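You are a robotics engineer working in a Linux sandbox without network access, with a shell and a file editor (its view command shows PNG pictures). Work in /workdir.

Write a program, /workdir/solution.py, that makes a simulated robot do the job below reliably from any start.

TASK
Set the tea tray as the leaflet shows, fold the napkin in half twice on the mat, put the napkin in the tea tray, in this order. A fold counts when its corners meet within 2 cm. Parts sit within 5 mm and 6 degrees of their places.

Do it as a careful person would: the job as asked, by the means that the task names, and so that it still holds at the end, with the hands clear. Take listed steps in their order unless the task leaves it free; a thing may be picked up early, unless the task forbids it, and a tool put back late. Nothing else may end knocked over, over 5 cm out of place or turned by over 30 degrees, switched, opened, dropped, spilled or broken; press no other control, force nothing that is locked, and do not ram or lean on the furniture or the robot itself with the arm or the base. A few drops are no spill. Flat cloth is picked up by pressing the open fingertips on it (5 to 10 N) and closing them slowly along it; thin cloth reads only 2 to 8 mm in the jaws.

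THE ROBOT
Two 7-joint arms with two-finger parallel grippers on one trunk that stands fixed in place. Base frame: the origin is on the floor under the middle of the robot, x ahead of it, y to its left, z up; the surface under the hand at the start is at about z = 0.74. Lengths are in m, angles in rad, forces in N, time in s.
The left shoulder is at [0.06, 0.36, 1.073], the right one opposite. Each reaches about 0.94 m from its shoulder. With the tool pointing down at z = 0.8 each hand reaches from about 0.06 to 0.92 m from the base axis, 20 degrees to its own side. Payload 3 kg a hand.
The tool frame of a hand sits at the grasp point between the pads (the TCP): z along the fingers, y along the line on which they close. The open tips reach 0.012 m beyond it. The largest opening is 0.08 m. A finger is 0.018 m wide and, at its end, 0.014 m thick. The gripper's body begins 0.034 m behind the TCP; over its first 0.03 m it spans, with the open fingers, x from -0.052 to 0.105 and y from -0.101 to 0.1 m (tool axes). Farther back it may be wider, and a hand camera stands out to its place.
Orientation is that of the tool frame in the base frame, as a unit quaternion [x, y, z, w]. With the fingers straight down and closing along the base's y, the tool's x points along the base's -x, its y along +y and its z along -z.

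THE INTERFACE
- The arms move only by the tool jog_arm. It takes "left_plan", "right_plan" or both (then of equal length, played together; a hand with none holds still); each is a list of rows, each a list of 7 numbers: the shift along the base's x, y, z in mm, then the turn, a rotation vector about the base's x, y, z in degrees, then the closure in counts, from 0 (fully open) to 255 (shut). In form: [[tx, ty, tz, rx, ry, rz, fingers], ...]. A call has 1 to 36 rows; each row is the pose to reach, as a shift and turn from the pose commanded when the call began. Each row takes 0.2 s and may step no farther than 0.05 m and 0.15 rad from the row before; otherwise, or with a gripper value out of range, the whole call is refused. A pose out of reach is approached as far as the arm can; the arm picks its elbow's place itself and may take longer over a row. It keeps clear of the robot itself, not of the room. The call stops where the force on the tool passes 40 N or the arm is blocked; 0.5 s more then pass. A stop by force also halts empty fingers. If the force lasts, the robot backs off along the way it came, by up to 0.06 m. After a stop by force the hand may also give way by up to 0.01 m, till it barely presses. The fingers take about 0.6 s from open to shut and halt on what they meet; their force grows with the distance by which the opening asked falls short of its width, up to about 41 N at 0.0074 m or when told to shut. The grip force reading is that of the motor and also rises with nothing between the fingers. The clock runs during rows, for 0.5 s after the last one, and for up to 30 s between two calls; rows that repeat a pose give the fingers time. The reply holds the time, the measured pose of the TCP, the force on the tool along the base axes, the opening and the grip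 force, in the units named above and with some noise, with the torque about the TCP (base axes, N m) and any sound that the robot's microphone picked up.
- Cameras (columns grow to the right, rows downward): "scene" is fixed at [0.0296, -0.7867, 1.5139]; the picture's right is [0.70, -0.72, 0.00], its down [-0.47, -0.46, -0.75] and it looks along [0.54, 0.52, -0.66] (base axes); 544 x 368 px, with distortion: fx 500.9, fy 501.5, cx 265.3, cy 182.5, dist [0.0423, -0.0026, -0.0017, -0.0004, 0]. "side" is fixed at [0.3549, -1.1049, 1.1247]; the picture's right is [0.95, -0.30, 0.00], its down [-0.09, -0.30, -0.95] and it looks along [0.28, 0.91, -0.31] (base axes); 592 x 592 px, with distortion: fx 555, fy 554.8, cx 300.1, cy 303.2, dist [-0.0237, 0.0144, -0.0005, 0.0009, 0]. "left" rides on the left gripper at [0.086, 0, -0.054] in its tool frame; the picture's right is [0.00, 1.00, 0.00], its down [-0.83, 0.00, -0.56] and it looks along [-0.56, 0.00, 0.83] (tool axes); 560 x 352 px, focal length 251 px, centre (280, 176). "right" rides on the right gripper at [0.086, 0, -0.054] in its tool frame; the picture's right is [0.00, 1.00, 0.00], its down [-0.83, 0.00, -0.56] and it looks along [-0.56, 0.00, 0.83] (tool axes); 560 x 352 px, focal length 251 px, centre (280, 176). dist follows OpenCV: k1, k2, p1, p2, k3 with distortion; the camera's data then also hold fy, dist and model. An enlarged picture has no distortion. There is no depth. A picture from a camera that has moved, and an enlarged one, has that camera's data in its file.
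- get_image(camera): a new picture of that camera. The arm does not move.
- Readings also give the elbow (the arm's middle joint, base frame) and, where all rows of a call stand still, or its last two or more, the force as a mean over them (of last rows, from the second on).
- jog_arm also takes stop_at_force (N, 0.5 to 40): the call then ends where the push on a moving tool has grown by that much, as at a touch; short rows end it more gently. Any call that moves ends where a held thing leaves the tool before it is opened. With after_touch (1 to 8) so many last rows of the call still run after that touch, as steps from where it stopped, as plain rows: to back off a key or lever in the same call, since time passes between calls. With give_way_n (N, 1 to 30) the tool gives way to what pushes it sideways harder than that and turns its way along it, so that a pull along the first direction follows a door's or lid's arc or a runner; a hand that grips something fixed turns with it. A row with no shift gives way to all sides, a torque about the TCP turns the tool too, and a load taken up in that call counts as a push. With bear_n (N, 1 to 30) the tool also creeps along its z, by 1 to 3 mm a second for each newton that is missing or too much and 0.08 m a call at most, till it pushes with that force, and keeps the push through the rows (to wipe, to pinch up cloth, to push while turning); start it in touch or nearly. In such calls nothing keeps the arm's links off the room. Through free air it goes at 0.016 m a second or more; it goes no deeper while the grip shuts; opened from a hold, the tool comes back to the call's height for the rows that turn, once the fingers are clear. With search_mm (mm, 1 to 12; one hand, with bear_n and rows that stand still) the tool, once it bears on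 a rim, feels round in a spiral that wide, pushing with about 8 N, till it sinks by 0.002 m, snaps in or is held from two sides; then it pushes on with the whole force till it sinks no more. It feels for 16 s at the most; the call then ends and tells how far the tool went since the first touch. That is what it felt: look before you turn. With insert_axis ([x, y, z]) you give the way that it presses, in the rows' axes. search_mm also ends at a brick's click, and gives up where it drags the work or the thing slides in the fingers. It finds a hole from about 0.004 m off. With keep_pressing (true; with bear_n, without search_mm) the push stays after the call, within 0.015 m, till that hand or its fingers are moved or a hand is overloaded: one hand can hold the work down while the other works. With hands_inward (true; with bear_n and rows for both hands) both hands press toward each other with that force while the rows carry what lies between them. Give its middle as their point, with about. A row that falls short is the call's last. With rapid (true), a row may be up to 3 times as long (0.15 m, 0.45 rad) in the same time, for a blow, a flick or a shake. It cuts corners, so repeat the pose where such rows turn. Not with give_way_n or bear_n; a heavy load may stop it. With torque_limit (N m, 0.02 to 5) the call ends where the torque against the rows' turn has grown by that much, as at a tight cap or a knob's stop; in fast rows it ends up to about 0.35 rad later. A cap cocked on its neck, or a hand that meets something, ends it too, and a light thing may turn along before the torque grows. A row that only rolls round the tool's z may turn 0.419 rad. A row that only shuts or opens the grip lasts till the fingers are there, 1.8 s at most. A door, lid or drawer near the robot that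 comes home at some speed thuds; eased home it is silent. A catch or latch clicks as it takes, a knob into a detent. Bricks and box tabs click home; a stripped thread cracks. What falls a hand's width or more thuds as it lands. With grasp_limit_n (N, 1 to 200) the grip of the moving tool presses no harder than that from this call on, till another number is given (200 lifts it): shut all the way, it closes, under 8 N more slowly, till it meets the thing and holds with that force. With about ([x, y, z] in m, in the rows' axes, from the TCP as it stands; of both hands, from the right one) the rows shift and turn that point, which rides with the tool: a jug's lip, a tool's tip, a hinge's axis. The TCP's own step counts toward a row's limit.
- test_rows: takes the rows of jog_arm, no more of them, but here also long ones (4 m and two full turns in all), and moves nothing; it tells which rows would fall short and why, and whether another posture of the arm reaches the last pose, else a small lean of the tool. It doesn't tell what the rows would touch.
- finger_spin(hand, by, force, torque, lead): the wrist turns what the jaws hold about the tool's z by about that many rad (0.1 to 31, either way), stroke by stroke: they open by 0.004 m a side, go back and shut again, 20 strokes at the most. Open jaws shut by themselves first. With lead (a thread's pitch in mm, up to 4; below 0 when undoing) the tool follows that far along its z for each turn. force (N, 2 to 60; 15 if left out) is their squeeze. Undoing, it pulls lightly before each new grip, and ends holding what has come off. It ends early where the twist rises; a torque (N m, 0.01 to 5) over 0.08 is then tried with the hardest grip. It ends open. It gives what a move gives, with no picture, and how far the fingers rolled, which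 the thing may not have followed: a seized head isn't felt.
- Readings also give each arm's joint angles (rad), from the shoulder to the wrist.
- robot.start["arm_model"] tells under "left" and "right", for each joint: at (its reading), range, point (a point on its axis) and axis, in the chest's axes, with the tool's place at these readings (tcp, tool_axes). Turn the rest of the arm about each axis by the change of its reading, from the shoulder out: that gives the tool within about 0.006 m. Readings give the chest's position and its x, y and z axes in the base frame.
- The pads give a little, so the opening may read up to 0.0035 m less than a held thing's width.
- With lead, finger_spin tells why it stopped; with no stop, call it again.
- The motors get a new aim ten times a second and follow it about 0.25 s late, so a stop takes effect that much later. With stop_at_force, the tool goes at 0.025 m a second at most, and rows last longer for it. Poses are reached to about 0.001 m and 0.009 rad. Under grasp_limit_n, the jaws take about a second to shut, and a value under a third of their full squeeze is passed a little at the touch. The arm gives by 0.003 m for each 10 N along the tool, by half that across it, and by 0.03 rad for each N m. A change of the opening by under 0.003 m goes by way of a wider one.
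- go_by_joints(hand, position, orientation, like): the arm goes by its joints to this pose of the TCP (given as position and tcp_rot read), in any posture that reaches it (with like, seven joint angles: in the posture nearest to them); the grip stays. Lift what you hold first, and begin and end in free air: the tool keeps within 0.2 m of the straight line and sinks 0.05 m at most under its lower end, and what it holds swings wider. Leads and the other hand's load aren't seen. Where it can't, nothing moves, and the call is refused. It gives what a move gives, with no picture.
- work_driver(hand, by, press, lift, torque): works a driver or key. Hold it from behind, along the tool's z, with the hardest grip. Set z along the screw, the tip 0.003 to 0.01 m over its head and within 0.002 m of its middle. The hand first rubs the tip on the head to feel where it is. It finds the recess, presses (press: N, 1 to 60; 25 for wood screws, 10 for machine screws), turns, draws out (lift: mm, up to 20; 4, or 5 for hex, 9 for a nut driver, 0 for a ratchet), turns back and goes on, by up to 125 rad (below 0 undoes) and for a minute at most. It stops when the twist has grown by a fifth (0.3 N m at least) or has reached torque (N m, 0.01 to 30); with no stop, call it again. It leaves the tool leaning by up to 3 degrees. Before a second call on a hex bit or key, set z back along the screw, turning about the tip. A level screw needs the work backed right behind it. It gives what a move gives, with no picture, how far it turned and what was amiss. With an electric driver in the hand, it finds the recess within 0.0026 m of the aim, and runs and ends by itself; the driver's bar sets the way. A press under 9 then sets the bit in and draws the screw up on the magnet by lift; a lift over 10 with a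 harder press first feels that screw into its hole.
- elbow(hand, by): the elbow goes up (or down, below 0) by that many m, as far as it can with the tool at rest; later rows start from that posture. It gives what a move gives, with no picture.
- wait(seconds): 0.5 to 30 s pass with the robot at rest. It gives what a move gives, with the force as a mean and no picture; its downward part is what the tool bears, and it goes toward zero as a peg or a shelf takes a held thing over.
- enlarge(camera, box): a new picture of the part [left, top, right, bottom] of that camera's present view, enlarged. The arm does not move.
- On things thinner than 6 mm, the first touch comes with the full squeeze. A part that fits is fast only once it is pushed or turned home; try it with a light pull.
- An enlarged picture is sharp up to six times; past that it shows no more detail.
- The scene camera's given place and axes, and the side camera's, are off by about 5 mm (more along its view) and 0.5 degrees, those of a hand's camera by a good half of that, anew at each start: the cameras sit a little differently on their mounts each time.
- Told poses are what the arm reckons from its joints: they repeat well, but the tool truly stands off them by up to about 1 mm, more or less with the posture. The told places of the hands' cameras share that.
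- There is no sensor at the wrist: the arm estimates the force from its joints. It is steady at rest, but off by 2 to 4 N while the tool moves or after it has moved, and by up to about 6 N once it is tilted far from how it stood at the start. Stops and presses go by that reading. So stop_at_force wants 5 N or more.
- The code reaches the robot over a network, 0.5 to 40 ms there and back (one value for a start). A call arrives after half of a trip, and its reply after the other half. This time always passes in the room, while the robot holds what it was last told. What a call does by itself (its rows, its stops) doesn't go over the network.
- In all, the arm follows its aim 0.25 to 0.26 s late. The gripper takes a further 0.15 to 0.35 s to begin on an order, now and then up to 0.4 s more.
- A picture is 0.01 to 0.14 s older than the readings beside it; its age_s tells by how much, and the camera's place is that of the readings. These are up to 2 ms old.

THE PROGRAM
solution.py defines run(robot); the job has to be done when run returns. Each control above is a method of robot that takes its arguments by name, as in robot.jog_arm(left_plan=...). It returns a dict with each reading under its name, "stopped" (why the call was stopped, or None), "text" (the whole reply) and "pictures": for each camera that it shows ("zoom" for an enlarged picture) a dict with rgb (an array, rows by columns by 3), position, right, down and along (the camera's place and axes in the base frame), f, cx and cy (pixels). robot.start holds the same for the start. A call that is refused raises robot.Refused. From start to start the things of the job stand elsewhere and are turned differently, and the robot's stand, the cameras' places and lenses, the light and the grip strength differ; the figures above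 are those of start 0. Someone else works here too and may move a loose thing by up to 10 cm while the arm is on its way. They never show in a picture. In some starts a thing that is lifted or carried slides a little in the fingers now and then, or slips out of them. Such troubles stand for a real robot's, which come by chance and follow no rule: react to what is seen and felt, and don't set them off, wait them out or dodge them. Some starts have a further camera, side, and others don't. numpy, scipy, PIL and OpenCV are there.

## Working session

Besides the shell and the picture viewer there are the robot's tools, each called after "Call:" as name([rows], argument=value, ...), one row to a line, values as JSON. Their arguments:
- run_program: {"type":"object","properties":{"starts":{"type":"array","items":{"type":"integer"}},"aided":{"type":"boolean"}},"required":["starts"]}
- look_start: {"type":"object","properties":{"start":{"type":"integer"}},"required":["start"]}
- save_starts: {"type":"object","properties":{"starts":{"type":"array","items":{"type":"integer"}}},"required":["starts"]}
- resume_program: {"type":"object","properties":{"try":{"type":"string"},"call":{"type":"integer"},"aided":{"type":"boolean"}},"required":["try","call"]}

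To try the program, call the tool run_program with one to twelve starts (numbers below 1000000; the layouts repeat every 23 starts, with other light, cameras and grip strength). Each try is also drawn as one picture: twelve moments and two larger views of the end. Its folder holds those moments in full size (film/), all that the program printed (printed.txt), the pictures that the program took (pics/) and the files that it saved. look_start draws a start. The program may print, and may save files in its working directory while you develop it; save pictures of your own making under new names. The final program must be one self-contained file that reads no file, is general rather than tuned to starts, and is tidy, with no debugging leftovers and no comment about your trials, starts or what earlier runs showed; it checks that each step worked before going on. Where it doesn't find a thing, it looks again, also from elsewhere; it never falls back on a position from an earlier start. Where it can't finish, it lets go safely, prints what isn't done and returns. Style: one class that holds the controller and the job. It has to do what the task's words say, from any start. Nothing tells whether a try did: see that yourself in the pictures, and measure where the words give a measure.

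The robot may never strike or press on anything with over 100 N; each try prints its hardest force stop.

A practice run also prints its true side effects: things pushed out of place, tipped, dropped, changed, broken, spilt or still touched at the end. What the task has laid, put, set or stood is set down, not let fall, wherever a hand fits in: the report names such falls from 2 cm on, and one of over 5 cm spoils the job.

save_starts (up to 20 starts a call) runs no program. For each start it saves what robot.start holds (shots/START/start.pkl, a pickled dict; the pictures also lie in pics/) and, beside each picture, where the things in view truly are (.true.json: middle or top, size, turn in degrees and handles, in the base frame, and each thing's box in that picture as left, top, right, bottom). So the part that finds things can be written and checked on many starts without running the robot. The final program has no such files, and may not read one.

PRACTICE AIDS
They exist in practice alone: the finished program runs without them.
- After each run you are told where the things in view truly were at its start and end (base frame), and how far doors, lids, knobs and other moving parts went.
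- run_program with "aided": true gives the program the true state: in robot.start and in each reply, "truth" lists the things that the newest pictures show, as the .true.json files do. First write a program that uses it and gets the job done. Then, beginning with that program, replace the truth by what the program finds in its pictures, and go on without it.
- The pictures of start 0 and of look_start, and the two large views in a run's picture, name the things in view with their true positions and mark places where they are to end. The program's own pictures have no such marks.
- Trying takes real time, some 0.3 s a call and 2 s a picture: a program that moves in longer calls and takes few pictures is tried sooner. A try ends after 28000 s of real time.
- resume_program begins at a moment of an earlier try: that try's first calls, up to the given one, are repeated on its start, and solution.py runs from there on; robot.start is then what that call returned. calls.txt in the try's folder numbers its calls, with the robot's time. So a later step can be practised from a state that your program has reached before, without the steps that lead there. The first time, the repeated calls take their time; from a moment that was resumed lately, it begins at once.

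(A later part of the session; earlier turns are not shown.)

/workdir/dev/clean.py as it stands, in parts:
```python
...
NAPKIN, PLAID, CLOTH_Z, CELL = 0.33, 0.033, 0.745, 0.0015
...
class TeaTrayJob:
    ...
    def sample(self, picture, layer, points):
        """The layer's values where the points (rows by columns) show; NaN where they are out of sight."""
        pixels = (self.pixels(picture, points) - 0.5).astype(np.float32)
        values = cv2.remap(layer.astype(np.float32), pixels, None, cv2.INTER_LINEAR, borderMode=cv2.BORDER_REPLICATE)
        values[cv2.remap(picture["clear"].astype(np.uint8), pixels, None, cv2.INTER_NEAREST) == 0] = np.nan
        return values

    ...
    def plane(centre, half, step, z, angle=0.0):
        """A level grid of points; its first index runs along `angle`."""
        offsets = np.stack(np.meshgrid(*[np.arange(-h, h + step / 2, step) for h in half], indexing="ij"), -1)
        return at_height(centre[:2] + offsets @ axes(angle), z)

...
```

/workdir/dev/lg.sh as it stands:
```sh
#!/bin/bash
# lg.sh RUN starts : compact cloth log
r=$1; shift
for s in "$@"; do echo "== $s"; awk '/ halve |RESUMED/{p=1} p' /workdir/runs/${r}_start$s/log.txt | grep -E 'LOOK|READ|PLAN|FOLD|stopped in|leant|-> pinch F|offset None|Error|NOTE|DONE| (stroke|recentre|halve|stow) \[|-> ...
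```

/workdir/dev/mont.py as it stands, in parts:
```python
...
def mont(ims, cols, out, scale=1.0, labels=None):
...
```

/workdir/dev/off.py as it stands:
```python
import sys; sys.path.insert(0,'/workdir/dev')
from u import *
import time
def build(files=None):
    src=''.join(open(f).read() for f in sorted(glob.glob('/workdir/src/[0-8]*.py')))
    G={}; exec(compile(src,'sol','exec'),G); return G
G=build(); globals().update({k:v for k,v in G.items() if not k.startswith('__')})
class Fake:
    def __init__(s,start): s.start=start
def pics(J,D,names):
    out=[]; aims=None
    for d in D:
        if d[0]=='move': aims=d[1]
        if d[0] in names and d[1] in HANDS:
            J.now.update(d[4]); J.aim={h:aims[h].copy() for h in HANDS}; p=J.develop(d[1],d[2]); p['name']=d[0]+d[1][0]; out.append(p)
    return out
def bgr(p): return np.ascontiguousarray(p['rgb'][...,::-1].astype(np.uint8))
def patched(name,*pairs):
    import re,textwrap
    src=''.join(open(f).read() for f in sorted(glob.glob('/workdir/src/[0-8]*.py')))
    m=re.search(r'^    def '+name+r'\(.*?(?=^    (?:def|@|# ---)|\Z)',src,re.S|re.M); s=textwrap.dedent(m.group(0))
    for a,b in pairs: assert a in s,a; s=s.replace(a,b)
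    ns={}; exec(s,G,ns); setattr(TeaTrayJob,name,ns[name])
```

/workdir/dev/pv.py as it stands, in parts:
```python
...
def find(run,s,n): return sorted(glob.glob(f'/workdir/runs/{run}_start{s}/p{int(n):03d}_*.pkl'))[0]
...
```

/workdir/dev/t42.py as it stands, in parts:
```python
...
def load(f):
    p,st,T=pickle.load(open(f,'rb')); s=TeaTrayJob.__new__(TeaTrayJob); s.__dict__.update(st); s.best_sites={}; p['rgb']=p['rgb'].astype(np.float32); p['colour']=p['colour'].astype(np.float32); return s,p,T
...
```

```bash
cd /workdir; dev/lg.sh 098 13 17 21
```

```text
== 13
 halve
332 p54 .30 (.40 .40 .40 .95) d106,109,184 rope:-0.41
371 p56 .42 (.40 .81 .82 .40) d102,143,417 sheet:3.03
458 p59 .48 (.40 .40 .90 .40) d115,227,377 stroke
470 p60 .49 (.40 .40 .78 .40) d112,229,372 rope:1.39
507 p62 .39 (.40 .40 .74 .65) d68,102,334 NOPLAN sheet 1 rope:0.50
575 p64 .31 (.40 .64 .72 .40) d80,117,252 NOPLAN sheet 1 rope:0.30
611 p66 .32 (.96 .40 .58 .40) d76,89,242 rope:-0.21
643 p68 .35 (.87 .91 .92 .61) d79,82,383 sheet:1.68 . (left hand): the force on the tool passed its limit at 44 N (the readings are from after the stop)
700 p71 .64 (.40 .98 .40 .40) d214,237,379 sheet:3.16
749 p74 .73 (.84 .40 .40 .40) d269,276,422 stroke
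764 p75 .92 (.89 .94 .88 .59) d297,300,437 stroke -> stroke False stroke -> stroke False stroke -> stroke False recentre stroke -> stroke False stroke
787 p77 .93 (.93 .96 .58 .40) d292,297,430 corner:-0.29
809 p79 .88 (.94 .96 .91 .40) d253,287,426 stroke
821 p80 .93 (.95 .96 .88 .40) d284,297,435 corner:-0.30
848 p82 .84 (.86 .40 .96 .96) d242,276,416 stroke
860 p83 .92 (.93 .96 .87 .63) d283,296,433 corner:-0.32
882 p85 .88 (.96 .96 .88 .54) d258,275,427 stroke
894 p86 .92 (.92 .96 .88 .62) d291,293,434 stroke -> stroke False stroke -> stroke False stroke
906 p87 .93 (.94 .93 .88 .40) d291,304,463 corner:-0.34
937 p89 .89 (.96 .94 .93 .40) d264,268,439 stroke
948 p90 .96 (.94 .94 .92 .62) d290,297,451 stroke
962 p91 .93 (.96 .91 .92 .64) d296,299,440 stroke -> stroke False stroke -> stroke False stroke -> stroke False recentre stroke -> stroke False stroke -> stroke False NOPLAN square 4 NOPLAN sheet 4 triangle:1.77
1030 p94 .46 (.40 .40 .40 .40) d26,261,412 sheet:3.30 if s.now['time']>CAP and control=='enlarge': raise RuntimeError('cap') RuntimeError('cap')

== 17
 halve
217 p40 .28 (.40 .40 .93 .57) d63,98,167 rope:-0.33
257 p42 .48 (.40 .87 .40 .40) d70,122,437 triangle:0.30
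300 p45 .47 (.40 .59 .97 .40) d0,309,430 sheet:0.79
355 p48 .89 (.98 .40 .40 .95) d294,300,456 stroke
372 p49 .99 (.98 .80 .90 .98) d322,332,475 corner:0.02
402 p51 .92 (.98 .82 .91 .97) d299,304,458 stroke -> stroke False
404 p52 .92 (.97 .97 .83 .92) d299,304,458 stroke
417 p53 .95 (.95 .66 .87 .97) d314,316,469 corner:0.13
451 p55 .91 (.96 .40 .89 .98) d287,308,452 stroke -> stroke False
452 p56 .91 (.97 .40 .90 .98) d287,308,452 stroke
468 p57 1.01 (.99 .89 .96 .97) d324,327,474 first:1.83
506 p60 .52 d5,21,342 READ [[1,2],[-7,3],[-18,0]] w [4,-41] [0.98 .98] true [[[3,5],[0,1]],[[-1,1],[-21,10]]] stroke
519 p61 .52 d5,7,337 READ [[1,2],[-5,2],[-6,-1]] w [3,-9] [0.98 .98] true [[[3,5],[-1,1]],[[-1,1],[-7,5]]] stroke
530 p62 .51 d6,7,334 READ [[1,4],[-10,4],[-8,0]] w [2,-16] [0.98 .98] true [[[1,8],[-1,1]],[[-2,2],[-9,3]]] second:2.39
578 p65 .27 d6,7,19 z[1,1,9,5] READ [[-1,10],[-6,12],[-13,2]] w [20,-13] [1. .99] T[[[-11,16],[-15,11],[-18,5],[-2,-1]]] drag:0.35
604 p67 .27 d1,7,18 z[1,2,9,4] READ [[-2,9],[-7,11],[-13,1]] w [17,-15] [1. .99] T[[[-13,13],[-13,12],[-17,7],[-2,-1]]] stroke
618 p68 .26 d1,2,8 z[1,2,7,8] READ [[-1,-1],[-1,-4],[-1,-3]] w [15,3] [0.97 .99] T[[[3,-2],[2,-3],[-4,-6],[0,-2]]] stow drag:1.32
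631 p71 .27 d1,2,8 z[1,2,7,8] READ [[-1,-1],[-1,-4],[-2,-3]] w [15,5] [0.97 .99] T[[[2,-2],[1,-3],[-4,-6],[-1,-1]]] drag:1.35
663 p75 .27 d2,4,9 z[4,4,15,15] READ [[-2,2],[-1,-4],[-1,-6]] w [3,1] [0.99 .98] T[[[-2,-8],[-2,-6],[-4,-2],[-2,1]]] drag:2.27
679 p78 .27 d2,4,9 z[4,4,15,15] READ [[-1,2],[-1,-4],[-1,-6]] w [1,1] [0.99 .98] T[[[-2,-8],[-3,-6],[-5,-2],[-3,1]]] drag:2.76
687 p81 .27 d2,4,9 z[4,4,15,15] READ [[-1,3],[-1,-4],[-1,-6]] w [1,2] [0.99 .98] T[[[-2,-9],[-3,-7],[-5,-2],[-3,0]]] drag:2.66
696 p84 .27 d2,4,9 z[4,4,15,15] READ [[-1,2],[-2,-4],[-1,-6]] w [1,1] [0.99 .98] T[[[-2,-8],[-3,-7],[-5,-2],[-2,1]]] halve
698 p85 .26 (.85 .40 .95 .85) d2,4,9 z[4,4,15,15] NOPLAN sheet 2 rope:0.28
733 p88 .21 (.70 .40 .74 .71) d9,12,93 z[6,5,4,4] NOPLAN sheet 2 rope:0.72 . (left hand): the force on the tool passed its limit at 40 N (the readings are from after the stop)
770 p90 .34 (.40 .57 .88 .40) d42,42,249 rope:-0.10
803 p92 .35 (.40 .61 .40 .40) d28,53,279 rope:1.26
845 p94 .35 (.40 .81 .40 .77) d13,54,274 sheet:2.00
891 p97 .33 (.56 .40 .69 .40) d47,63,308 rope:0.62
924 p99 .36 (.76 .91 .40 .40) d49,71,252 sheet:1.09 -> pinch False
1000 p102 .36 (.40 .40 .40 .40) d46,76,258 rope:1.26
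1033 p104 .37 (.40 .60 .40 .40) d39,173,456 triangle:0.30 if s.now['time']>CAP and control=='enlarge': raise RuntimeError('cap') RuntimeError('cap')

== 21
 halve
239 p45 .29 (.40 .65 .40 .73) d73,103,157 rope:0.44
304 p47 .44 (.60 .94 .40 .64) d101,107,349 NOPLAN sheet 3 triangle:0.33
352 p50 .38 (.40 .97 .40 .40) d26,191,405 sheet:0.90
393 p53 .79 (.81 .40 .88 .93) d232,253,429 stroke -> stroke False stroke -> stroke False stroke -> stroke False recentre NOPLAN square 4 sheet:2.05
433 p56 .73 (.82 .76 .40 .86) d229,255,367 stroke -> stroke False stroke -> stroke False stroke . (right hand): the force on the tool passed its limit at 40 N (the readings are from after the stop)
451 p57 .78 (.40 .66 .90 .40) d235,251,373 stroke
470 p58 .74 (.40 .40 .68 .83) d225,259,402 NOPLAN square 4 sheet:2.91
514 p61 .88 (.58 .40 .81 .90) d273,312,435 stroke -> stroke False stroke -> stroke False stroke
530 p62 .95 (.62 .40 .94 .94) d299,327,471 corner:0.18
554 p64 .89 (.40 .40 .91 .96) d285,293,447 stroke -> stroke False
556 p65 .89 (.40 .40 .92 .97) d285,293,447 stroke
572 p66 .92 (.89 .40 .89 .97) d306,318,475 stroke -> stroke False stroke . the right upper arm leant on something,up to 46 N / (right hand): the arm was blocked (upper arm on something outside)
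592 p67 1.02 (.95 .73 .97 .96) d322,331,470 corner:0.00
622 p69 .97 (.95 .40 .89 .98) d276,284,453 stroke -> stroke False
623 p70 .97 (.97 .40 .91 .98) d276,284,453 corner:0.01
653 p72 .90 (.94 .40 .95 .98) d246,315,435 stroke -> stroke False
655 p73 .90 (.93 .40 .96 .98) d246,315,435 corner:0.08
690 p75 .86 (.94 .61 .95 .98) d233,294,426 stroke
700 p76 .90 (.93 .40 .96 .98) d245,317,440 stroke
715 p77 .93 (.97 .40 .89 .98) d276,328,474 stroke -> stroke False stroke -> stroke False stroke
733 p78 1.00 (.96 .70 .95 .94) d317,330,469 stroke
750 p79 .99 (.93 .88 .92 .98) d318,328,473 first:3.77
789 p82 .51 d3,12,335 READ [[3,0],[1,-3],[1,-2]] w [4,-9] [0.94 .98] true [[[5,-1],[4,-3]],[[-2,4],[10,1]]] stroke
801 p83 .51 d9,14,335 READ [[-1,3],[-5,-3],[1,-6]] w [3,-2] [0.94 .97] true [[[0,5],[4,-3]],[[-1,5],[10,-4]]] stroke
815 p84 .51 d13,13,335 READ [[-6,4],[-12,-5],[1,-8]] w [-5,3] [0.94 .95] true [[[-4,8],[4,-3]],[[-1,4],[8,-6]]] NOPLAN second 1 halve
818 p85 .52 (.93 .87 .71 .69) d13,13,335 NOPLAN sheet 2 rope:0.03
850 p87 .30 (.40 .57 .40 .40) d64,71,233 rope:1.27
884 p89 .31 (.40 .98 .40 .40) d58,63,255 rope:-0.40
921 p91 .31 (.74 .92 .59 .40) d48,127,274 rope:-0.14
955 p93 .36 (.40 .40 .76 .40) d82,143,363 sheet:1.76
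1003 p96 .47 (.40 .63 .40 .72) d52,179,339 rope:0.29
1035 p98 .50 (.40 .76 .40 .69) d13,147,406 triangle:0.33 if s.now['time']>CAP and control=='enlarge': raise RuntimeError('cap') RuntimeError('cap')
```

```bash
cd /workdir/runs; awk '/ 560\.[0-9] #/{p=1} p' 098_start3/log.txt | head -40 | cut -c1-260; echo ......; awk '/ 471\.[0-9] #/{p=1} p' 098_start9/log.txt | head -24 | cut -c1-260;  echo ......; awk '/ 618\.[0-9] #/{p=1} p' 098_start17/log.txt | head -60 | cut -c1-260
```

```text
 560.7 #291   LOOK p67 area 0.27 0.88 0.82 0.62 0.85 [167 169 168 180] [240 243]
           FOLD  dists [3, 10, 11, 12, 16, 17] z[6, 6, 1, 1] open 0.26 mid [0.49, 0.212]
           READ [[0, -3], [1, -8], [1, -5]] w [19, 16] [0.95 0.98] true [[], [[3, -6], [1, -4], [15, 5], [5, 6]]]
 560.7 #291   drag [<fold -182>, <(9, 3)>, [0.4203, 0.0953, -0.1941], [0.1852, 0.25]] 
           PLAN drag cost 0.12 from [0.4346, 0.1556, -136.6999] site [0.3516, 0.0773, -136.6946] yaw -47>-45 L0 z0.815
              pic p068_even_drag right 
 566.1 #293     offset [<cloth>, <cloth>, [0.4346, 0.1556], True] 
          -> drag <fold -182>
            pic p069_even_look left 
 569.8 #295   LOOK p69 area 0.27 0.89 0.79 0.62 0.85 [167 169 168 167] [232 243]
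           FOLD  dists [3, 10, 11, 12, 16, 17] z[6, 6, 1, 1] open 0.26 mid [0.49, 0.212]
           READ [[0, -3], [0, -7], [0, -4]] w [17, 16] [0.95 0.98] true [[], [[3, -5], [1, -3], [16, 5], [6, 7]]]
 569.8 #295   stroke [[[[0.4857, 0.2662], [0.4701, 0.2706]]]] 
              . l[0.4854, 0.2665, 0.7599] F[0.2, 1.3, 1.2] w0.0 g17.1 touch
              . l[0.4715, 0.2705, 0.7596] F[3.5, 0.2, 3.5] w0.0 g17.7 
          -> stroke True
            pic p070_even_look left 
 580.9 #302   LOOK p70 area 0.27 0.86 0.77 0.40 0.77 [170 164 153 170] [228 237]
           FOLD  dists [10, 13, 15, 16, 17, 22] z[6, 2, 1, 1] open 0.26 mid [0.487, 0.213]
           READ [[-1, 2], [-4, 1], [-5, 0]] w [21, 0] [0.93 0.99] true [[], [[-12, 5], [2, -2], [1, 15], [-9, 17]]]
        -> even <fold -177>
 580.9 #302 stow [<fold -177>] 
 580.9 #302   look_at_tray [] 
              pic p071_stow_look_at_tray right 
          -> look_at_tray <pic>
 583.2 #304   drag [<fold -177>, <(14, 3)>, [0.4776, -0.4069, 165.1], [0.105, 0.133]] 
           PLAN drag cost 1.01 from [0.4319, 0.1576, -132.0093] site [0.4931, -0.4935, -80.4919] yaw -42>10 L12 z0.828
              pic p072_stow_drag right 
 588.4 #306     offset [<cloth>, <cloth>, [0.4319, 0.1576], True] 
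          -> drag <fold -177>
 588.4 #306   even [<fold -177>] 
              pic p073_even_look left 
 592.1 #308   LOOK p73 area 0.27 0.55 0.77 0.40 0.77 [168 168 157 167] [231 237]
           FOLD  dists [10, 13, 15, 16, 17, 22] z[6, 2, 1, 1] open 0.26 mid [0.487, 0.213]
           READ [[0, 2], [-4, 2], [-12, 0]] w [19, 1] [0.92 0.99] true [[], [[-12, 4], [2, -2], [1, 15], [-9, 17]]]
          -> even <fold -177>
 592.1 #308   look_at_tray [] 
              pic p074_stow_look_at_tray right 
          -> look_at_tray <pic>
 594.4 #310   drag [<fold -177>, <(14, 3)>, [0.4774, -0.4068, 164.875], [0.105, 0.133]] 
......
 471.0 #249   LOOK p51 area 0.51 0.95 0.89 0.82 0.92 [163 334 162 331] [368 373]
           FOLD  dists [8, 11, 323, 330, 331, 338]  open 0.49 mid [0.454, 0.161]
           READ [[-5, 0], [-10, -3], [1, -3]] w [-2, -4] [0.99 0.99] true [[[6, -5], [-3, 2]], [[4, 3], [5, -5]]]
 471.0 #249   trim [<fold -180>] 
          -> trim False
 471.0 #249   lay [second, <cloth>, [[0, [[0.3826, 0.1578, -0.0947], [0.5305, 0.1543, -180.0947]]]]] 
           PLAN second cost 4.93 site [0.5258, 0.0055, 180.1126] r [0.383 0.158] -0>90 t20 L20 l [0.531 0.154] -180>-90 t21 L21
              pic p052_quarter_lay right 
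 478.5 #251     offset [<cloth>, <cloth>, [0.3826, 0.1578], True] 
              pic p053_quarter_lay left 
 478.5 #252     offset [<cloth>, <cloth>, [0.5305, 0.1543], True] 
            -> offset [-0.0024, 0.0004]
          -> lay <plan False>
           JOINTS go_by_joints right [0.1, 0.6, 0.7, 1.2, 0.1, 1.6, 1.3] [0.4, 0.5, 0.4, 1.2, 0.3, 1.6, 1.2] None
            pic p054_quarter_look right 
 487.1 #256   LOOK p54 area 0.51 0.93 0.93 0.89 0.80 [332 164 333 161] [372 368]
           FOLD  dists [8, 11, 323, 330, 331, 338]  open 0.49 mid [0.454, 0.161]
           READ [[-6, 0], [-10, -3], [1, -3]] w [0, -6] [0.98 0.99] true [[[7, -5], [-2, 2]], [[4, 2], [5, -6]]]
 487.1 #256   lay [second, <cloth>, [[0, [[0.383, 0.1562, -0.2011], [0.531, 0.1534, -180.2011]]]]] 
           PLAN second cost 4.90 site [0.5258, 0.0055, 180.1126] r [0.383 0.156] -0>90 t20 L20 l [0.531 0.153] -180>-90 t21 L21
              pic p055_quarter_lay right 
 495.8 #259     offset [<cloth>, <cloth>, [0.383, 0.1562], True] 
              pic p056_quarter_lay left 
 495.8 #260     offset [<cloth>, <cloth>, [0.531, 0.1534], True] 
......
 618.6 #293   LOOK p68 area 0.26 0.40 0.92 0.88 0.80 [154 166 166 166] [222 239]
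           FOLD  dists [1, 2, 3, 6, 6, 8] z[1, 2, 7, 8] open 0.26 mid [0.786, 0.027]
           READ [[-1, -1], [-1, -4], [-1, -3]] w [15, 3] [0.97 0.99] true [[], [[3, -2], [2, -3], [-4, -6], [0, -2]]]
        -> even <fold 7>
 618.6 #293 stow [<fold 7>] 
 618.6 #293   look_at_tray [] 
           JOINTS go_by_joints left [0.4, 0.6, -0.4, 1.2, -0.0, 1.7, -0.7] [0.3, 0.6, -0.2, 1.2, -0.1, 1.7, -0.7] None
              pic p069_stow_look_at_tray left 
          -> look_at_tray <pic>
 623.4 #296   drag [<fold 7>, <(14, 3)>, [0.6643, 0.3199, 351.0], [0.105, 0.133]] 
           PLAN drag cost 1.32 from [0.8303, 0.0893, 51.9917] site [0.64, 0.4045, 108.3386] yaw -38>18 L12 z0.860
              pic p070_stow_drag left 
 627.7 #298     offset [<cloth>, <cloth>, [0.8303, 0.0893], True] 
          -> drag <fold 7>
 627.7 #298   even [<fold 7>] 
              pic p071_even_look right 
 631.8 #300   LOOK p71 area 0.27 0.40 0.92 0.87 0.77 [155 165 165 167] [223 239]
           FOLD  dists [1, 2, 3, 6, 6, 8] z[1, 2, 7, 8] open 0.26 mid [0.786, 0.027]
           READ [[-1, -1], [-1, -4], [-2, -3]] w [15, 5] [0.97 0.99] true [[], [[2, -2], [1, -3], [-4, -6], [-1, -1]]]
          -> even <fold 7>
 631.8 #300   look_at_tray [] 
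              pic p072_stow_look_at_tray left 
          -> look_at_tray <pic>
 636.1 #302   drag [<fold 7>, <(14, 3)>, [0.6643, 0.3202, 351.0], [0.105, 0.133]] 
           PLAN drag cost 1.35 from [0.8313, 0.0894, 52.4795] site [0.64, 0.4048, 108.4375] yaw -38>18 L12 z0.860
              pic p073_stow_drag left 
 640.4 #304     offset [<cloth>, <cloth>, [0.8313, 0.0894], True] 
            -> offset [0.0004, -0.0072]
 640.4 #304     pinch [{left:<cloth>}, 11] 
                . l[0.8475, 0.102, 0.7596] F[-0.8, 0.5, 3.5] w0.05 g0.0 touch
                . l[0.8337, 0.084, 0.759] F[0.4, 5.2, 10.5] w0.0025 g44.4 
            -> pinch True
 655.6 #309     let_go [[left], [-0.0145, 0.0436], False] 
          -> drag <fold 63>
 658.8 #311   even [<fold 63>] 
              pic p074_even_look left 
              pic p075_even_look left 
 663.0 #315   LOOK p75 area 0.27 0.80 0.40 0.93 0.79 [166 167 155 165] [239 223]
           FOLD  dists [2, 4, 5, 7, 7, 9] z[4, 4, 15, 15] open 0.25 mid [0.643, 0.411]
           READ [[-2, 2], [-1, -4], [-1, -6]] w [3, 1] [0.99 0.98] true [[], [[-2, -8], [-2, -6], [-4, -2], [-2, 1]]]
          -> even <fold 76>
 663.0 #315   look_at_tray [] 
              pic p076_stow_look_at_tray left 
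          -> look_at_tray <pic>
 665.2 #317   drag [<fold 76>, <(14, 3)>, [0.6659, 0.3203, 351.325], [0.105, 0.133]] 
           PLAN drag cost 2.27 from [0.5962, 0.4769, 120.9987] site [0.6907, 0.2359, 292.2377] yaw -149>22 L0 z0.815
              pic p077_stow_drag left 
 677.0 #320     offset [<cloth>, <cloth>, [0.5962, 0.4769], True] 
          -> drag <fold 76>
 677.0 #320   even [<fold 76>] 
              pic p078_even_look left 
 679.4 #322   LOOK p78 area 0.27 0.79 0.74 0.92 0.76 [167 172 161 165] [239 232]
           FOLD  dists [2, 4, 5, 7, 7, 9] z[4, 4, 15, 15] open 0.25 mid [0.643, 0.411]
           READ [[-1, 2], [-1, -4], [-1, -6]] w [1, 1] [0.99 0.98] true [[], [[-2, -8], [-3, -6], [-5, -2], [-3, 1]]]
          -> even <fold 76>
 679.4 #322   look_at_tray [] 
              pic p079_stow_look_at_tray left 
          -> look_at_tray <pic>
 681.3 #324   drag [<fold 76>, <(14, 3)>, [0.6659, 0.3196, 351.35], [0.105, 0.133]] 
           PLAN drag cost 2.76 from [0.5956, 0.4784, 120.9844] site [0.6907, 0.2352, 293.27] yaw -149>23 L0 z0.815
```

```bash
cd /workdir; cat src/2_motion.py
```

```text
    # ---------------------------------------------------------------- moving

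    def call(self, control, **arguments):
        reply = getattr(self.robot, control)(**arguments)
        self.now.update(reply)
        return reply

    @staticmethod
    def tilt(poses):
        return Rotation.from_rotvec(np.stack([poses[..., 5], -poses[..., 4], 0 * poses[..., 4]], -1), degrees=True)

    def turn(self, poses):
        spin = Rotation.from_rotvec(poses[..., 3, None] * UP, degrees=True)
        return self.tilt(poses) * spin * Rotation.from_quat([0, 1, 0, 0])

    def measured(self, hand):
        x, _, z = Rotation.from_quat(self.now[hand + "_tcp_rot"]).as_matrix().T
        place = self.now[hand + "_position"]
        result = pose(place, place[2], 0, normed(z[:2]) * np.degrees(np.arccos(min(1, -z[2]))), self.aim[hand][6])
        result[3] = wrap(heading(-self.tilt(result).inv().apply(x)), self.aim[hand][3])
        return result

    def width(self, hand):
        return self.now[hand + "_gripper_width"]

    @staticmethod
    def rows(start, ways, speed, spin=36.0):
        """Cuts the ways of the hands into rows of 0.2 s; all hands pass their n-th pose together."""
        keys = {hand: np.array([start[hand], *way]) for hand, way in ways.items()}
        steps = np.diff(list(keys.values()), axis=1)
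        lasts = np.maximum(length(steps[..., :3]) / speed, length(steps[..., 3:6]) / spin).max(0)
        times = np.r_[0, np.cumsum(np.maximum(lasts, 0.1))]
        count = int(np.ceil(times[-1] / 0.2))
        moments = np.arange(1, count + 1) / count * times[-1]
        return {hand: np.array([np.interp(moments, times, column) for column in key.T]).T for hand, key in keys.items()}

    def play(self, rows, **options):
        """Plays rows of poses; returns why they were stopped, or None."""
        count = len(next(iter(rows.values())))
        for first in range(0, count, 36):
            plans = {}
            for hand, poses in rows.items():
                poses = poses[first:first + 36]
                step = poses[0] - self.measured(hand)
                if length(step[:3]) > 0.049 or length(step[3:6]) > 8.4:
                    self.aim.update({hand: self.measured(hand) for hand in rows})
                    return FELL_SHORT
                turns = self.turn(poses) * Rotation.from_quat(self.now[hand + "_tcp_rot"]).inv()
                plans[hand + "_plan"] = np.c_[1000 * (poses[:, :3] - self.now[hand + "_position"]),
                                              turns.as_rotvec(degrees=True),
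                                              np.round(255 * (1 - np.clip(poses[:, 6], 0, 80) / 80))].tolist()
                self.aim[hand] = poses[-1].copy()
            stopped = self.call("jog_arm", **plans, **options)["stopped"]
            for hand in rows:
                actual = self.measured(hand)
                miss = actual - self.aim[hand]
                if stopped or "bear_n" in options or length(miss[:3]) > 0.004 or length(miss[3:6]) > 1.2:
                    self.aim[hand] = actual
                if "bear_n" not in options and (length(miss[:3]) > 0.015 or length(miss[3:6]) > 6):
                    stopped = stopped or FELL_SHORT
            if stopped:
                return stopped
        return None

    def move(self, ways, speed=0.21, **options):
        return self.play(self.rows(self.aim, ways, speed), **options)

    def set_fingers(self, openings, **options):
        self.play({hand: np.array([shifted(self.measured(hand), opening=opening)] * 2)
                   for hand, opening in openings.items()}, **options)

    def touch(self, hand, lowest, force=6.0):
        """Lowers the hand till it meets something; tells whether it did."""
        goal = shifted(self.aim[hand], z=lowest - self.aim[hand][2])
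        return bool(self.move({hand: [goal]}, 0.018, stop_at_force=force))

    def rise(self, hands, by=0.08):
        self.move({hand: [self.within_reach(hand, shifted(self.aim[hand], z=by))] for hand in hands}, 0.12)

    # ---------------------------------------------------------------- keeping clear

    def arm(self, hand, poses):
        """The arm at each of the poses: centres and radii of its balls, and how far its joints are from their ends."""
        shape, poses = poses.shape[:-1], poses.reshape(-1, 7)
        tool = self.turn(poses).as_matrix()
        local = np.tile(np.r_[FINGER_BALLS, FINGER_BALLS, HAND_BALLS], (len(poses), 1, 1))
        local[:, :FINGERS, 1] += np.maximum(poses[:, 6:] / 2000, PARTS[self.load[hand]][0] if self.load[hand] else 0)
        local[:, :FINGERS // 2, 1] *= -1
        centres = poses[:, None, :3] + local[..., :3] @ tool.transpose(0, 2, 1)

        along = tool[:, :, 2]
        flange = poses[:, :3] - TOOL_LENGTH * along
        forearm = normed((flange - SHOULDER[hand]) * [1, 1, 0])
        for _ in range(3):
            outward = normed(forearm - along * (forearm * along).sum(1, keepdims=True))
            wrist = flange - WRIST_OFFSET * outward
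            span = wrist - SHOULDER[hand]
            reach, level = length(span), normed(span * [1, 1, 0])
            opened = np.clip((UPPER_ARM ** 2 + reach ** 2 - FOREARM ** 2) / (2 * UPPER_ARM * reach), -1, 1)
            raised = (np.arcsin(span[:, 2] / reach) + np.arccos(opened))[:, None]
            elbow = SHOULDER[hand] + UPPER_ARM * (level * np.cos(raised) + UP * np.sin(raised))
            slope = np.arctan2((wrist - elbow)[:, 2], ((wrist - elbow) * level).sum(1)) - np.radians(12.1)
            forearm = level * np.cos(slope)[:, None] + UP * np.sin(slope)[:, None]
        across, swing = np.cross(UP, level), np.maximum(0.088, 0.056 - 0.55 * UPPER_ARM * np.cos(raised))
        links = [elbow + share * (wrist - elbow) + side * half * across for side in (-1, 1)
                 for share, half in ((0, swing), (0.33, 0.06), (0.66, 0.035), (1, 0.035))]
        links += [(elbow + SHOULDER[hand]) / 2] + [elbow - 0.02 * UP + side * 0.05 * across for side in (-1, 1)]

        twist = SIDE[hand] * (poses[:, 3] - heading(self.tilt(poses).inv().apply(outward)))
        bend = np.degrees(np.arccos(np.clip((forearm * along).sum(1), -1, 1)))
        inward = np.degrees(slope - np.arctan2(along[:, 2], (along * level).sum(1)))
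        angles = np.minimum.reduce([twist + 203, 113 - twist, bend - 9, inward + 3])
        joints = np.minimum.reduce([0.712 - reach, reach - 0.215, 0.002 * angles])
        radii = np.r_[local[0, :, 3], np.full(len(links), 0.062)]
        return np.concatenate([centres, np.stack(links, 1)], 1).reshape(*shape, -1, 3), radii, joints.reshape(shape)

    @staticmethod
    def outside(*distances):
        """Distance from a body, given the distances beyond its faces, which meet at right angles."""
        distances = np.array(np.broadcast_arrays(*distances))
        return np.sqrt((np.maximum(distances, 0) ** 2).sum(0)) + np.minimum(distances.max(0), 0)

    def room(self, points, skip=()):
        """Distance of the points from the wall, the leaflet, the tray and the parts."""
        gaps = [np.full(points.shape[:-1], 1.0)]
        if self.wall is not None:
            gaps.append(abs(self.wall) - np.sign(self.wall) * points[..., 1])
        if self.leaflet is not None:
            front, side = np.moveaxis((points[..., :2] - self.leaflet[:2]) @ axes(self.leaflet[2]).T, -1, 0)
            face = front * np.cos(LEAFLET_SLOPE) + (points[..., 2] - TABLE_Z) * np.sin(LEAFLET_SLOPE)
            section = np.maximum.reduce([face, -front - LEAFLET_DEPTH, points[..., 2] - LEAFLET_TOP_Z])
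            gaps.append(self.outside(section, abs(side) - self.leaflet[3]) - 0.004)
        if self.tray is not None and "tray" not in skip:
            local = (points[..., :2] - self.tray[:2]) @ axes(self.tray[2]).T
            beyond, hollow = abs(local) - TRAY_HALF, (COMPARTMENT_HALF - abs(local - COMPARTMENT)).min(-1)
            gaps.append(np.maximum(self.outside(beyond[..., 0], beyond[..., 1], points[..., 2] - TRAY_RIM_Z), hollow))
        for name, foot in self.parts.items():
            if name not in skip and name not in self.load.values():
                radius, height, _ = PARTS[name]
                gaps.append(self.outside(length(points[..., :2] - foot[:2]) - radius, points[..., 2] - foot[2] - height))
        return np.min(gaps, 0)

    @staticmethod
    def between(*arms):
        """The least distance between two arms."""
        (a, b), radii = (arm[0].astype(np.float32) for arm in arms), arms[0][1]
        radii = (radii + np.interp(radii, (0.032, 0.05, 0.06, 0.062), (0, 0.015, 0.015, 0.025))).astype(np.float32)
        squares = (a * a).sum(-1)[..., None] + (b * b).sum(-1)[..., None, :] - 2 * a @ np.swapaxes(b, -1, -2)
        return (np.sqrt(np.maximum(squares, 0)) - (radii[:, None] + radii)).min((-1, -2))

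    def slack(self, poses, skip=(), apart=0.0):
        """For poses of one hand or of both, the least room that is left, in metres; below zero they can't be taken."""
        arms = [self.arm(hand, own) for hand, own in poses.items()]
        gaps = [self.between(*arms) - apart] if len(arms) == 2 else []
        for centres, radii, joints in arms:
            floor = (centres[..., FINGERS:, 2] - radii[FINGERS:]).min(-1) - MAT_Z
            gaps += [joints, floor + 0.008, (self.room(centres, skip) - radii).min(-1)]
        return np.min(np.broadcast_arrays(*gaps), 0)

    def within_reach(self, hand, wanted):
        """The pose, moved toward the shoulder or away from it as far as the arm needs."""
        inward = normed(SHOULDER[hand][:2] - wanted[:2])
        steps = np.linspace(-0.12, 0.12, 25)
        options = shifted(wanted, steps[:, None] * inward)
        return options[np.argmax(np.minimum(self.arm(hand, options)[2], 0.008) - 0.1 * abs(steps))]

    def rest(self, hand):
        """Where an idle hand waits; near the wall it is farther ahead, since the drawn-back elbow swings out."""
        ahead = np.interp(self.wall * SIDE[hand], (0.55, 0.64), (0.55, 0.47)) if self.wall * SIDE[hand] > 0 else 0.47
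        return pose((ahead, 0.33 * SIDE[hand]), 1.12, -45 * SIDE[hand], opening=self.aim[hand][6])

    def aside(self, hand, poses):
        """A waiting place that keeps the hand out of the way while the other takes these poses."""
        x, y, z = grid((0, -0.1, 0.1), vec(0, 0.1, 0.2) * SIDE[hand], (0, 0.08))
        options = shifted(self.rest(hand), np.c_[x, y], z)
        room = self.between(self.arm(hand, options[:, None]), self.arm(OTHER[hand], poses)).min(1)
        worth = np.minimum(room, 0.06) + 2 * np.minimum(self.slack({hand: options}), 0.03) - 0.04 * length(np.c_[x, y, z])
        return options[np.argmax(worth)]

    def separate(self):
        """Moves arms that stand in each other's way apart, a step at a time."""
        x, y, z = grid(*[(0, -0.03, 0.03)] * 3)
        for hand in HANDS * 4:
            options = shifted(self.aim[hand], np.c_[x, y], np.maximum(z, min(0.9 - self.aim[hand][2], 0)))
            room = self.between(self.arm(hand, options), self.arm(OTHER[hand], self.aim[OTHER[hand]]))
            if room[0] > 0.03:
                return
            self.move({hand: [options[np.argmax(room + 2 * np.minimum(self.slack({hand: options}), 0.005))]]}, 0.08)

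    def route(self, goals, low):
        """The quickest clear way to the goals that goes sideways no lower than `low`, as stages of ways; or None."""
        def arch(hand, height, by_rest):
            start, goal = self.aim[hand], goals[hand]
            if length(goal[:2] - start[:2]) < 0.015 and abs(goal[3] - start[3]) < 10 and height == low:
                return [start, (start + goal) / 2, goal, goal]
            ends = [self.within_reach(hand, shifted(end, z=height - end[2])) if end[2] < height else end
                    for end in (start, goal)]
            middle = self.rest(hand) if by_rest else self.within_reach(hand, (ends[0] + ends[1]) / 2)
            return [ends[0], middle, ends[1], goal]

        orders = [[list(goals)]] + ([[[hand], [OTHER[hand]]] for hand in HANDS] if len(goals) == 2 else [])
        ends = {hand: np.array([self.aim[hand], goals.get(hand, self.aim[hand])]) for hand in HANDS}
        wanted = min(0.02, self.slack(ends).min() - 0.002)
        options = []
        for by_rest, height, order in itertools.product((False, True), (low, 0.92, 1.0, 1.07, 1.15), orders):
            place, least, count = dict(self.aim), 1.0, 0
            stages = [{hand: arch(hand, max(height, low), by_rest) for hand in group} for group in order]
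            for ways in stages:
                rows = self.rows(place, ways, 0.1, 25)
                least = min(least, self.slack({**place, **rows}).min())
                count += len(next(iter(rows.values())))
                place.update({hand: way[-1] for hand, way in ways.items()})
            options.append((count + 6000 * max(0, wanted - least), least, stages))
            if least >= wanted:
                break
        _, least, stages = min(options, key=lambda option: option[0])
        return stages if least > min(wanted, 0) - 0.006 else None

    def travel(self, goals, speed=0.21, low=0.85):
        """Takes the hands to their goals; an idle hand that is in the way steps aside. Tells whether they got there."""
        for _ in range(3):
            stages = self.route(goals, low)
            stopped = next(filter(None, (self.move(ways, speed) for ways in stages)), None) if stages else FELL_SHORT
            if not stopped:
                for hand in goals:
                    self.untwist(hand)
                return True
            self.separate()
            if "force" in stopped or "blocked" in stopped:
                break
            for hand in set(HANDS) - set(goals):
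                goals = {**goals, hand: self.aside(hand, np.array([self.aim[OTHER[hand]], goals[OTHER[hand]]]))}
        return False

    def untwist(self, hand):
        """Brings the elbow back up where the first and third joints have wound apart; a raised and empty arm goes by its joints."""
        joints, place = vec(*self.now[hand + "_joint angles"]), self.aim[hand]
        if abs(joints[2]) > 0.4 and place[2] > 1.0 and place[6] > 0:
            like = joints * [0, 1, 0, 1, 0, 1, 1]
            like[0] = -SIDE[hand] * np.radians(heading(place[:3] - TOOL_LENGTH * self.turn(place).apply(UP) - SHOULDER[hand]))
            with contextlib.suppress(self.robot.Refused):
                self.call("go_by_joints", hand=hand, position=self.now[hand + "_position"],
                          orientation=self.now[hand + "_tcp_rot"], like=like.tolist())
        if abs(self.now[hand + "_joint angles"][2]) > 0.8:
            with contextlib.suppress(self.robot.Refused):
                self.call("elbow", hand=hand, by=0.1)
```

```bash
cd /workdir/dev; cat t42.py | head -30; cat looks.py; cat ../src/3_see.py
```

```text
import pickle,glob,numpy as np,time
from clean import *
def load(f):
    p,st,T=pickle.load(open(f,'rb')); s=TeaTrayJob.__new__(TeaTrayJob); s.__dict__.update(st); s.best_sites={}; p['rgb']=p['rgb'].astype(np.float32); p['colour']=p['colour'].astype(np.float32); return s,p,T
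if __name__=='__main__':
  rows=[]; t0=time.time()
  for f in sorted(glob.glob('/workdir/runs/080_*/p0*insert.pkl')+glob.glob('/workdir/runs/080_*/p0*at_tray.pkl')):
    s,p,T=load(f); t=T['tea tray']; r=[]
    for reach,sw in((.006,2),(.03,3)):
        sc,pl=s.fit_tray(p,s.tray,reach,sw); r+=[sc,1000*length(pl[:2]-t['centre'][:2])]
    rows.append(r)
    if r[1]>3 or r[3]>3: print(f[18:],np.round(r,2))
  rows=np.array(rows); print(len(rows),np.percentile(rows,[0,10,50,100],axis=0).round(2),time.time()-t0)
  fs=sorted(glob.glob('/workdir/runs/080_start44/p0*search.pkl'))
  for k in range(0,len(fs),4):
    L=[load(f) for f in fs[k:k+4]]; s=L[-1][0]; b=s.tray.copy(); print(b.round(4),[np.round(s.fit_tray(l[1],vec(.687,.353,158),.006,2)[0],2) for l in L],s.find_tray([l[1] for l in L]),s.tray.round(4))
from pv import *
def view(f,res=.0016):
    J,p,T=load(f); t=T.get('napkin'); c=np.array(t['centre'][:2]) if t else (J.napkin.min(0)+J.napkin.max(0))/2; cl=J.flatten(p,c,.4)
    m=J.blobs((cl['layers'][...,0]>.5)&(J.room(at_height(cl['points'],.78),['tray'])>.004))[0]; J.describe(cl,ndimage.binary_fill_holes(m))
    return J,p,t,cl,draw(J,p,cl,t,half=(.21,.25),res=res)[0]
if __name__=='__main__':
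    run,cols=sys.argv[1],int(sys.argv[2]); ims=[];lab=[]
    for a in sys.argv[3:]:
        s,_,ns=a.partition(':')
        fs=[find(run,s,n) for n in ns.split(',')] if ns and '-' not in ns else sorted(glob.glob(f'/workdir/runs/{run}_start{s}/p*look.pkl'))
        if '-' in ns: i,j=ns.split('-'); fs=fs[int(i or 0):int(j) if j else None]
        for f in fs:
            try: J,p,t,cl,im=view(f,1.6/1000*cols/5)
            except Exception as e: print(f,e); continue
            ims.append(im); lab.append(f"{s} {f.split('/')[-1][:4]} {cl['area']/.33**2:.2f}")
    mont(ims,cols,'/workdir/dev/a.png',1,lab)
    # ---------------------------------------------------------------- pictures

    def picture(self, hand, around=None):
        """A picture of that hand's camera, enlarged to the points `around` if there are any."""
        tool = Rotation.from_quat(self.now[hand + "_tcp_rot"]).as_matrix()
        box = None
        if around is not None:
            nominal = dict(hand=hand, tool=tool, position=self.now[hand + "_position"] + tool @ CAMERA_PLACE,
                           axes=tool @ CAMERA_AXES, f=251.0, centre=vec(280, 176))
            pixels = self.pixels(nominal, np.reshape(around, (-1, 3)))
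            box = np.r_[np.maximum(pixels.min(0), 0), np.minimum(pixels.max(0), [560, 352])].astype(int)
        if box is None or min(box[2:] - box[:2]) < 30:
            raw = self.call("get_image", camera=hand)["pictures"][hand]
        else:
            raw = self.call("enlarge", camera=hand, box=box.tolist())["pictures"]["zoom"]
        return self.develop(hand, raw)

    def develop(self, hand, raw):
        rgb = np.asarray(raw["rgb"], np.float32)
        logs = np.log(cv2.GaussianBlur(rgb, (0, 0), 0.9) + 4)
        colour = np.dstack([logs[..., 0] - logs[..., 1], logs[..., 2] - logs[..., 1], logs[..., 1]])
        if hand not in self.wood:
            woody = colour[(abs(colour[..., 0] - 0.18) < 0.16) & (abs(colour[..., 1] + 0.47) < 0.25)]
            self.wood[hand] = np.median(woody[woody[:, 2] > np.percentile(woody[:, 2], 40)], 0)
        picture = dict(hand=hand, tool=Rotation.from_quat(self.now[hand + "_tcp_rot"]).as_matrix(),
                       position=vec(*raw["position"]), axes=np.array([raw["right"], raw["down"], raw["along"]]).T,
                       f=raw["f"], centre=vec(raw["cx"], raw["cy"]), rgb=rgb, colour=colour - self.wood[hand])
        balls = []
        for side in HANDS:
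            place = shifted(self.measured(side), opening=1000 * self.width(side))
            centres, radii, _ = self.arm(side, place)
            count = FINGERS if side == hand else None
            balls.append(np.c_[centres, np.minimum(1.5 * radii, radii + 0.015)][:count])
            if self.load[side]:
                radius, height, _ = PARTS[self.load[side]]
                balls.append([[*(place[:3] - UP * drop), 1.45 * radius] for drop in (0, height - 0.025)])
        picture["clear"] = ~self.hidden(picture, np.concatenate(balls))
        return picture

    def hidden(self, picture, balls):
        """The pixels that the balls (x, y, z, radius) cover."""
        height, width = picture["rgb"].shape[:2]
        origin, rays = self.rays(picture, np.stack(np.meshgrid(np.arange(2, width, 4), np.arange(2, height, 4)), -1))
        offsets = balls[:, :3] - origin
        depths = normed(rays) @ offsets.T
        covered = (depths > 0) & (length(offsets) ** 2 - depths ** 2 < balls[:, 3] ** 2)
        return cv2.resize(covered.any(-1).astype(np.uint8), (width, height), interpolation=cv2.INTER_NEAREST) > 0

    def camera(self, picture):
        """The camera's place and axes, corrected for how it sits on its mount."""
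        mount, tool = self.mount[picture["hand"]], picture["tool"]
        return picture["position"] + tool @ mount[:3], Rotation.from_rotvec(tool @ mount[3:]).as_matrix() @ picture["axes"]

    def pixels(self, picture, points):
        origin, frame = self.camera(picture)
        local = (points - origin) @ frame
        return local[..., :2] / np.maximum(local[..., 2:], 1e-3) * picture["f"] + picture["centre"]

    def rays(self, picture, pixels):
        origin, frame = self.camera(picture)
        return origin, at_height((pixels - picture["centre"]) / picture["f"], 1.0) @ frame.T

    def on_plane(self, picture, pixels, z):
        origin, rays = self.rays(picture, pixels)
        return origin[:2] + rays[..., :2] * ((z - origin[2]) / np.minimum(rays[..., 2], -1e-3))[..., None]

    def sample(self, picture, layer, points):
        """The layer's values where the points (rows by columns) show; NaN where they are out of sight."""
        pixels = (self.pixels(picture, points) - 0.5).astype(np.float32)
        values = cv2.remap(layer.astype(np.float32), pixels, None, cv2.INTER_LINEAR, borderMode=cv2.BORDER_REPLICATE)
        values[cv2.remap(picture["clear"].astype(np.uint8), pixels, None, cv2.INTER_NEAREST) == 0] = np.nan
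        return values

    @staticmethod
    def plane(centre, half, step, z, angle=0.0):
        """A level grid of points; its first index runs along `angle`."""
        offsets = np.stack(np.meshgrid(*[np.arange(-h, h + step / 2, step) for h in half], indexing="ij"), -1)
        return at_height(centre[:2] + offsets @ axes(angle), z)

    @staticmethod
    def blobs(mask, least=1):
        """The connected parts of a mask, the largest first."""
        count, labels, stats, _ = cv2.connectedComponentsWithStats(mask.astype(np.uint8))
        order = 1 + np.argsort(-stats[1:count, cv2.CC_STAT_AREA])
        return [labels == label for label in order if stats[label, cv2.CC_STAT_AREA] >= least]

    @staticmethod
    def morph(mask, operation, radius):
        disc = cv2.getStructuringElement(cv2.MORPH_ELLIPSE, (2 * int(radius) + 1,) * 2)
        return cv2.morphologyEx(mask.astype(np.uint8), operation, disc) > 0

    @staticmethod
    def outline(place, half, count=40):
        """Points along the sides of a rectangle at place (x, y, yaw), and their outward normals."""
        frame, along = axes(place[2]), np.linspace(-0.93, 0.93, count)[:, None]
        sides = [(sign * frame[i], half[i], half[1 - i] * frame[1 - i]) for i in (0, 1) for sign in (1, -1)]
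        return (np.concatenate([place[:2] + distance * normal + along * side for normal, distance, side in sides]),
                np.repeat([side[0] for side in sides], count, 0))

    def viewpoint(self, hand, target, cover, height, other):
        """A pose from which the hand's camera looks down on the target from about that height and sees the `cover`."""
        yaw, lean, aside = grid(np.arange(-210, 211, 15), (-30, -22, -12, 0), np.linspace(-0.4, 0.4, 9))
        skew = np.degrees(np.arctan(aside)) - 23 - lean
        poses = pose((0, 0), 0, yaw, lean[:, None] * unit(yaw))
        eye, tool = at_height(target[:2] - (aside * height)[:, None] * unit(yaw), TABLE_Z + height), self.turn(poses)
        poses[:, :3] = eye - tool.apply(CAMERA_PLACE)
        local = (cover - eye[:, None]) @ (tool.as_matrix() @ CAMERA_AXES)
        right, down = abs(local[..., 0]) / local[..., 2], local[..., 1] / local[..., 2]
        unseen = np.maximum.reduce([right - 1.08, abs(down) - 0.68, np.minimum(-down - 0.33, right - 0.3), 0 * down])
        cost = (4 * np.maximum(0.025 - self.slack({hand: poses, OTHER[hand]: other}), 0) + 0.012 * (aside / 0.2) ** 2
                + 0.0001 * (skew ** 2 + abs(yaw - self.aim[hand][3])) + 0.03 * length(poses[:, :3] - self.aim[hand][:3])
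                + unseen.max(1))
        return cost.min(), poses[np.argmin(cost)]

    def view(self, hands, target, cover, height, enlarged=True):
        """Looks down on the target and the points round it with the hand that suits best; the other steps aside."""
        options, cover = [], at_height(cover, MAT_Z)
        for hand in hands:
            other = OTHER[hand]
            aside = {other: self.rest(other)} if length(self.aim[other][:2] - target[:2]) < 0.42 else {}
            if aside and length(aside[other][:2] - target[:2]) < 0.42:
                aside[other][2] += 0.08
            cost, goal = self.viewpoint(hand, target, cover, height, aside.get(other, self.aim[other]))
            options.append((cost, hand, {hand: shifted(goal, opening=0 if self.load[hand] else 80), **aside}))
        _, hand, goals = min(options, key=lambda option: option[0])
        self.travel(goals)
        return self.picture(hand, cover if enlarged else None)
```

```bash
cd /workdir/dev; cat pv.py | head -40; cat > t50.py <<'E'
from pv import *
from t42 import load
def flat(f,at,half=.13):
    J,p,T=load(f); pts=J.plane(np.array(at),(half,half),.0008,CLOTH_Z)
    im=np.dstack([J.sample(p,p['rgb'][...,i],pts) for i in range(3)]); im=np.nan_to_num(im,nan=40)
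    im=im[::-1,::-1].astype(np.uint8).copy(); c=im.shape[0]//2; cv2.circle(im,(c,c),3,(0,255,0),-1); return im
ims=[];lab=[]
for s,ns,at in((3,(67,68),(.4346,.1556)),(9,(51,52),(.3826,.1578)),(17,(68,70),(.8303,.0893)),(17,(75,77),(.5962,.4769))):
    for n in ns: ims.append(flat(find('098',s,n),at)); lab.append(f'{s} {n}')
mont(ims,4,'/workdir/dev/a.png',1,lab)
E
python3 t50.py
```

```text
import sys; sys.path.insert(0,'/workdir/dev')
from off import *
def load(f):
    p,st,T=pickle.load(open(f,'rb')); J=TeaTrayJob.__new__(TeaTrayJob); J.__dict__.update(st); J.best_sites={}
    p['rgb']=p['rgb'].astype(np.float32); p['colour']=p['colour'].astype(np.float32); return J,p,T
def find(run,s,n): return sorted(glob.glob(f'/workdir/runs/{run}_start{s}/p{int(n):03d}_*.pkl'))[0]
def draw(J,p,cloth,t=None,half=(.25,.28),res=.0012,c=None):
    if c is None: c=(cloth['inside'].min(0)+cloth['inside'].max(0))/2
    P=J.plane(c,half,res,.745)[::-1,::-1]; im=np.ascontiguousarray(np.nan_to_num(J.sample(p,p['rgb'],P))[...,::-1].astype(np.uint8))
    Q=lambda q: tuple(np.round(((P[0,0,:2]-np.array(q[:2]))/res)[::-1]).astype(int).tolist())
    if cloth:
        m=(J.read(cloth,P[...,:2])[...,0]>.5).astype(np.uint8); cv2.drawContours(im,cv2.findContours(m,0,1)[0],-1,(160,160,0),1)
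        for tip,d in cloth['tips']: cv2.line(im,Q(tip),Q(tip-.012*d),(255,0,255),1)
        for k in cloth['corners']:
            for e in k['edges']:
                cv2.line(im,Q(k['at']),Q(k['at']+.03*e),(0,255,0),1)
            cv2.putText(im,f"{k['score']:.2f}"+''.join('WR'[int(b>0)] for b in k['begins']),Q(k['at']+[.012,.02]),0,.42,(0,255,0),1)
    if t:
        for q in t['own_corners']: cv2.circle(im,Q(q),6,(0,255,255),1)
    return im,Q
if __name__=='__main__':
    run,cols,scale=sys.argv[1],int(sys.argv[2]),float(sys.argv[3]); ims=[];lab=[]
    for a in sys.argv[4:]:
        s,ns=a.split(':')
        for n in ns.split(','):
            f=find(run,s,n); J,p,T=load(f); im=bgr(p); im[~p['clear']]=im[~p['clear']]*.6+[60,0,0]
            ims.append(cv2.resize(im,None,fx=min(560/im.shape[1],352/im.shape[0]),fy=min(560/im.shape[1],352/im.shape[0]))); lab.append(s+' '+f.split('/')[-1][1:-4])
    mont(ims,cols,'/workdir/dev/a.png',scale,lab)
```

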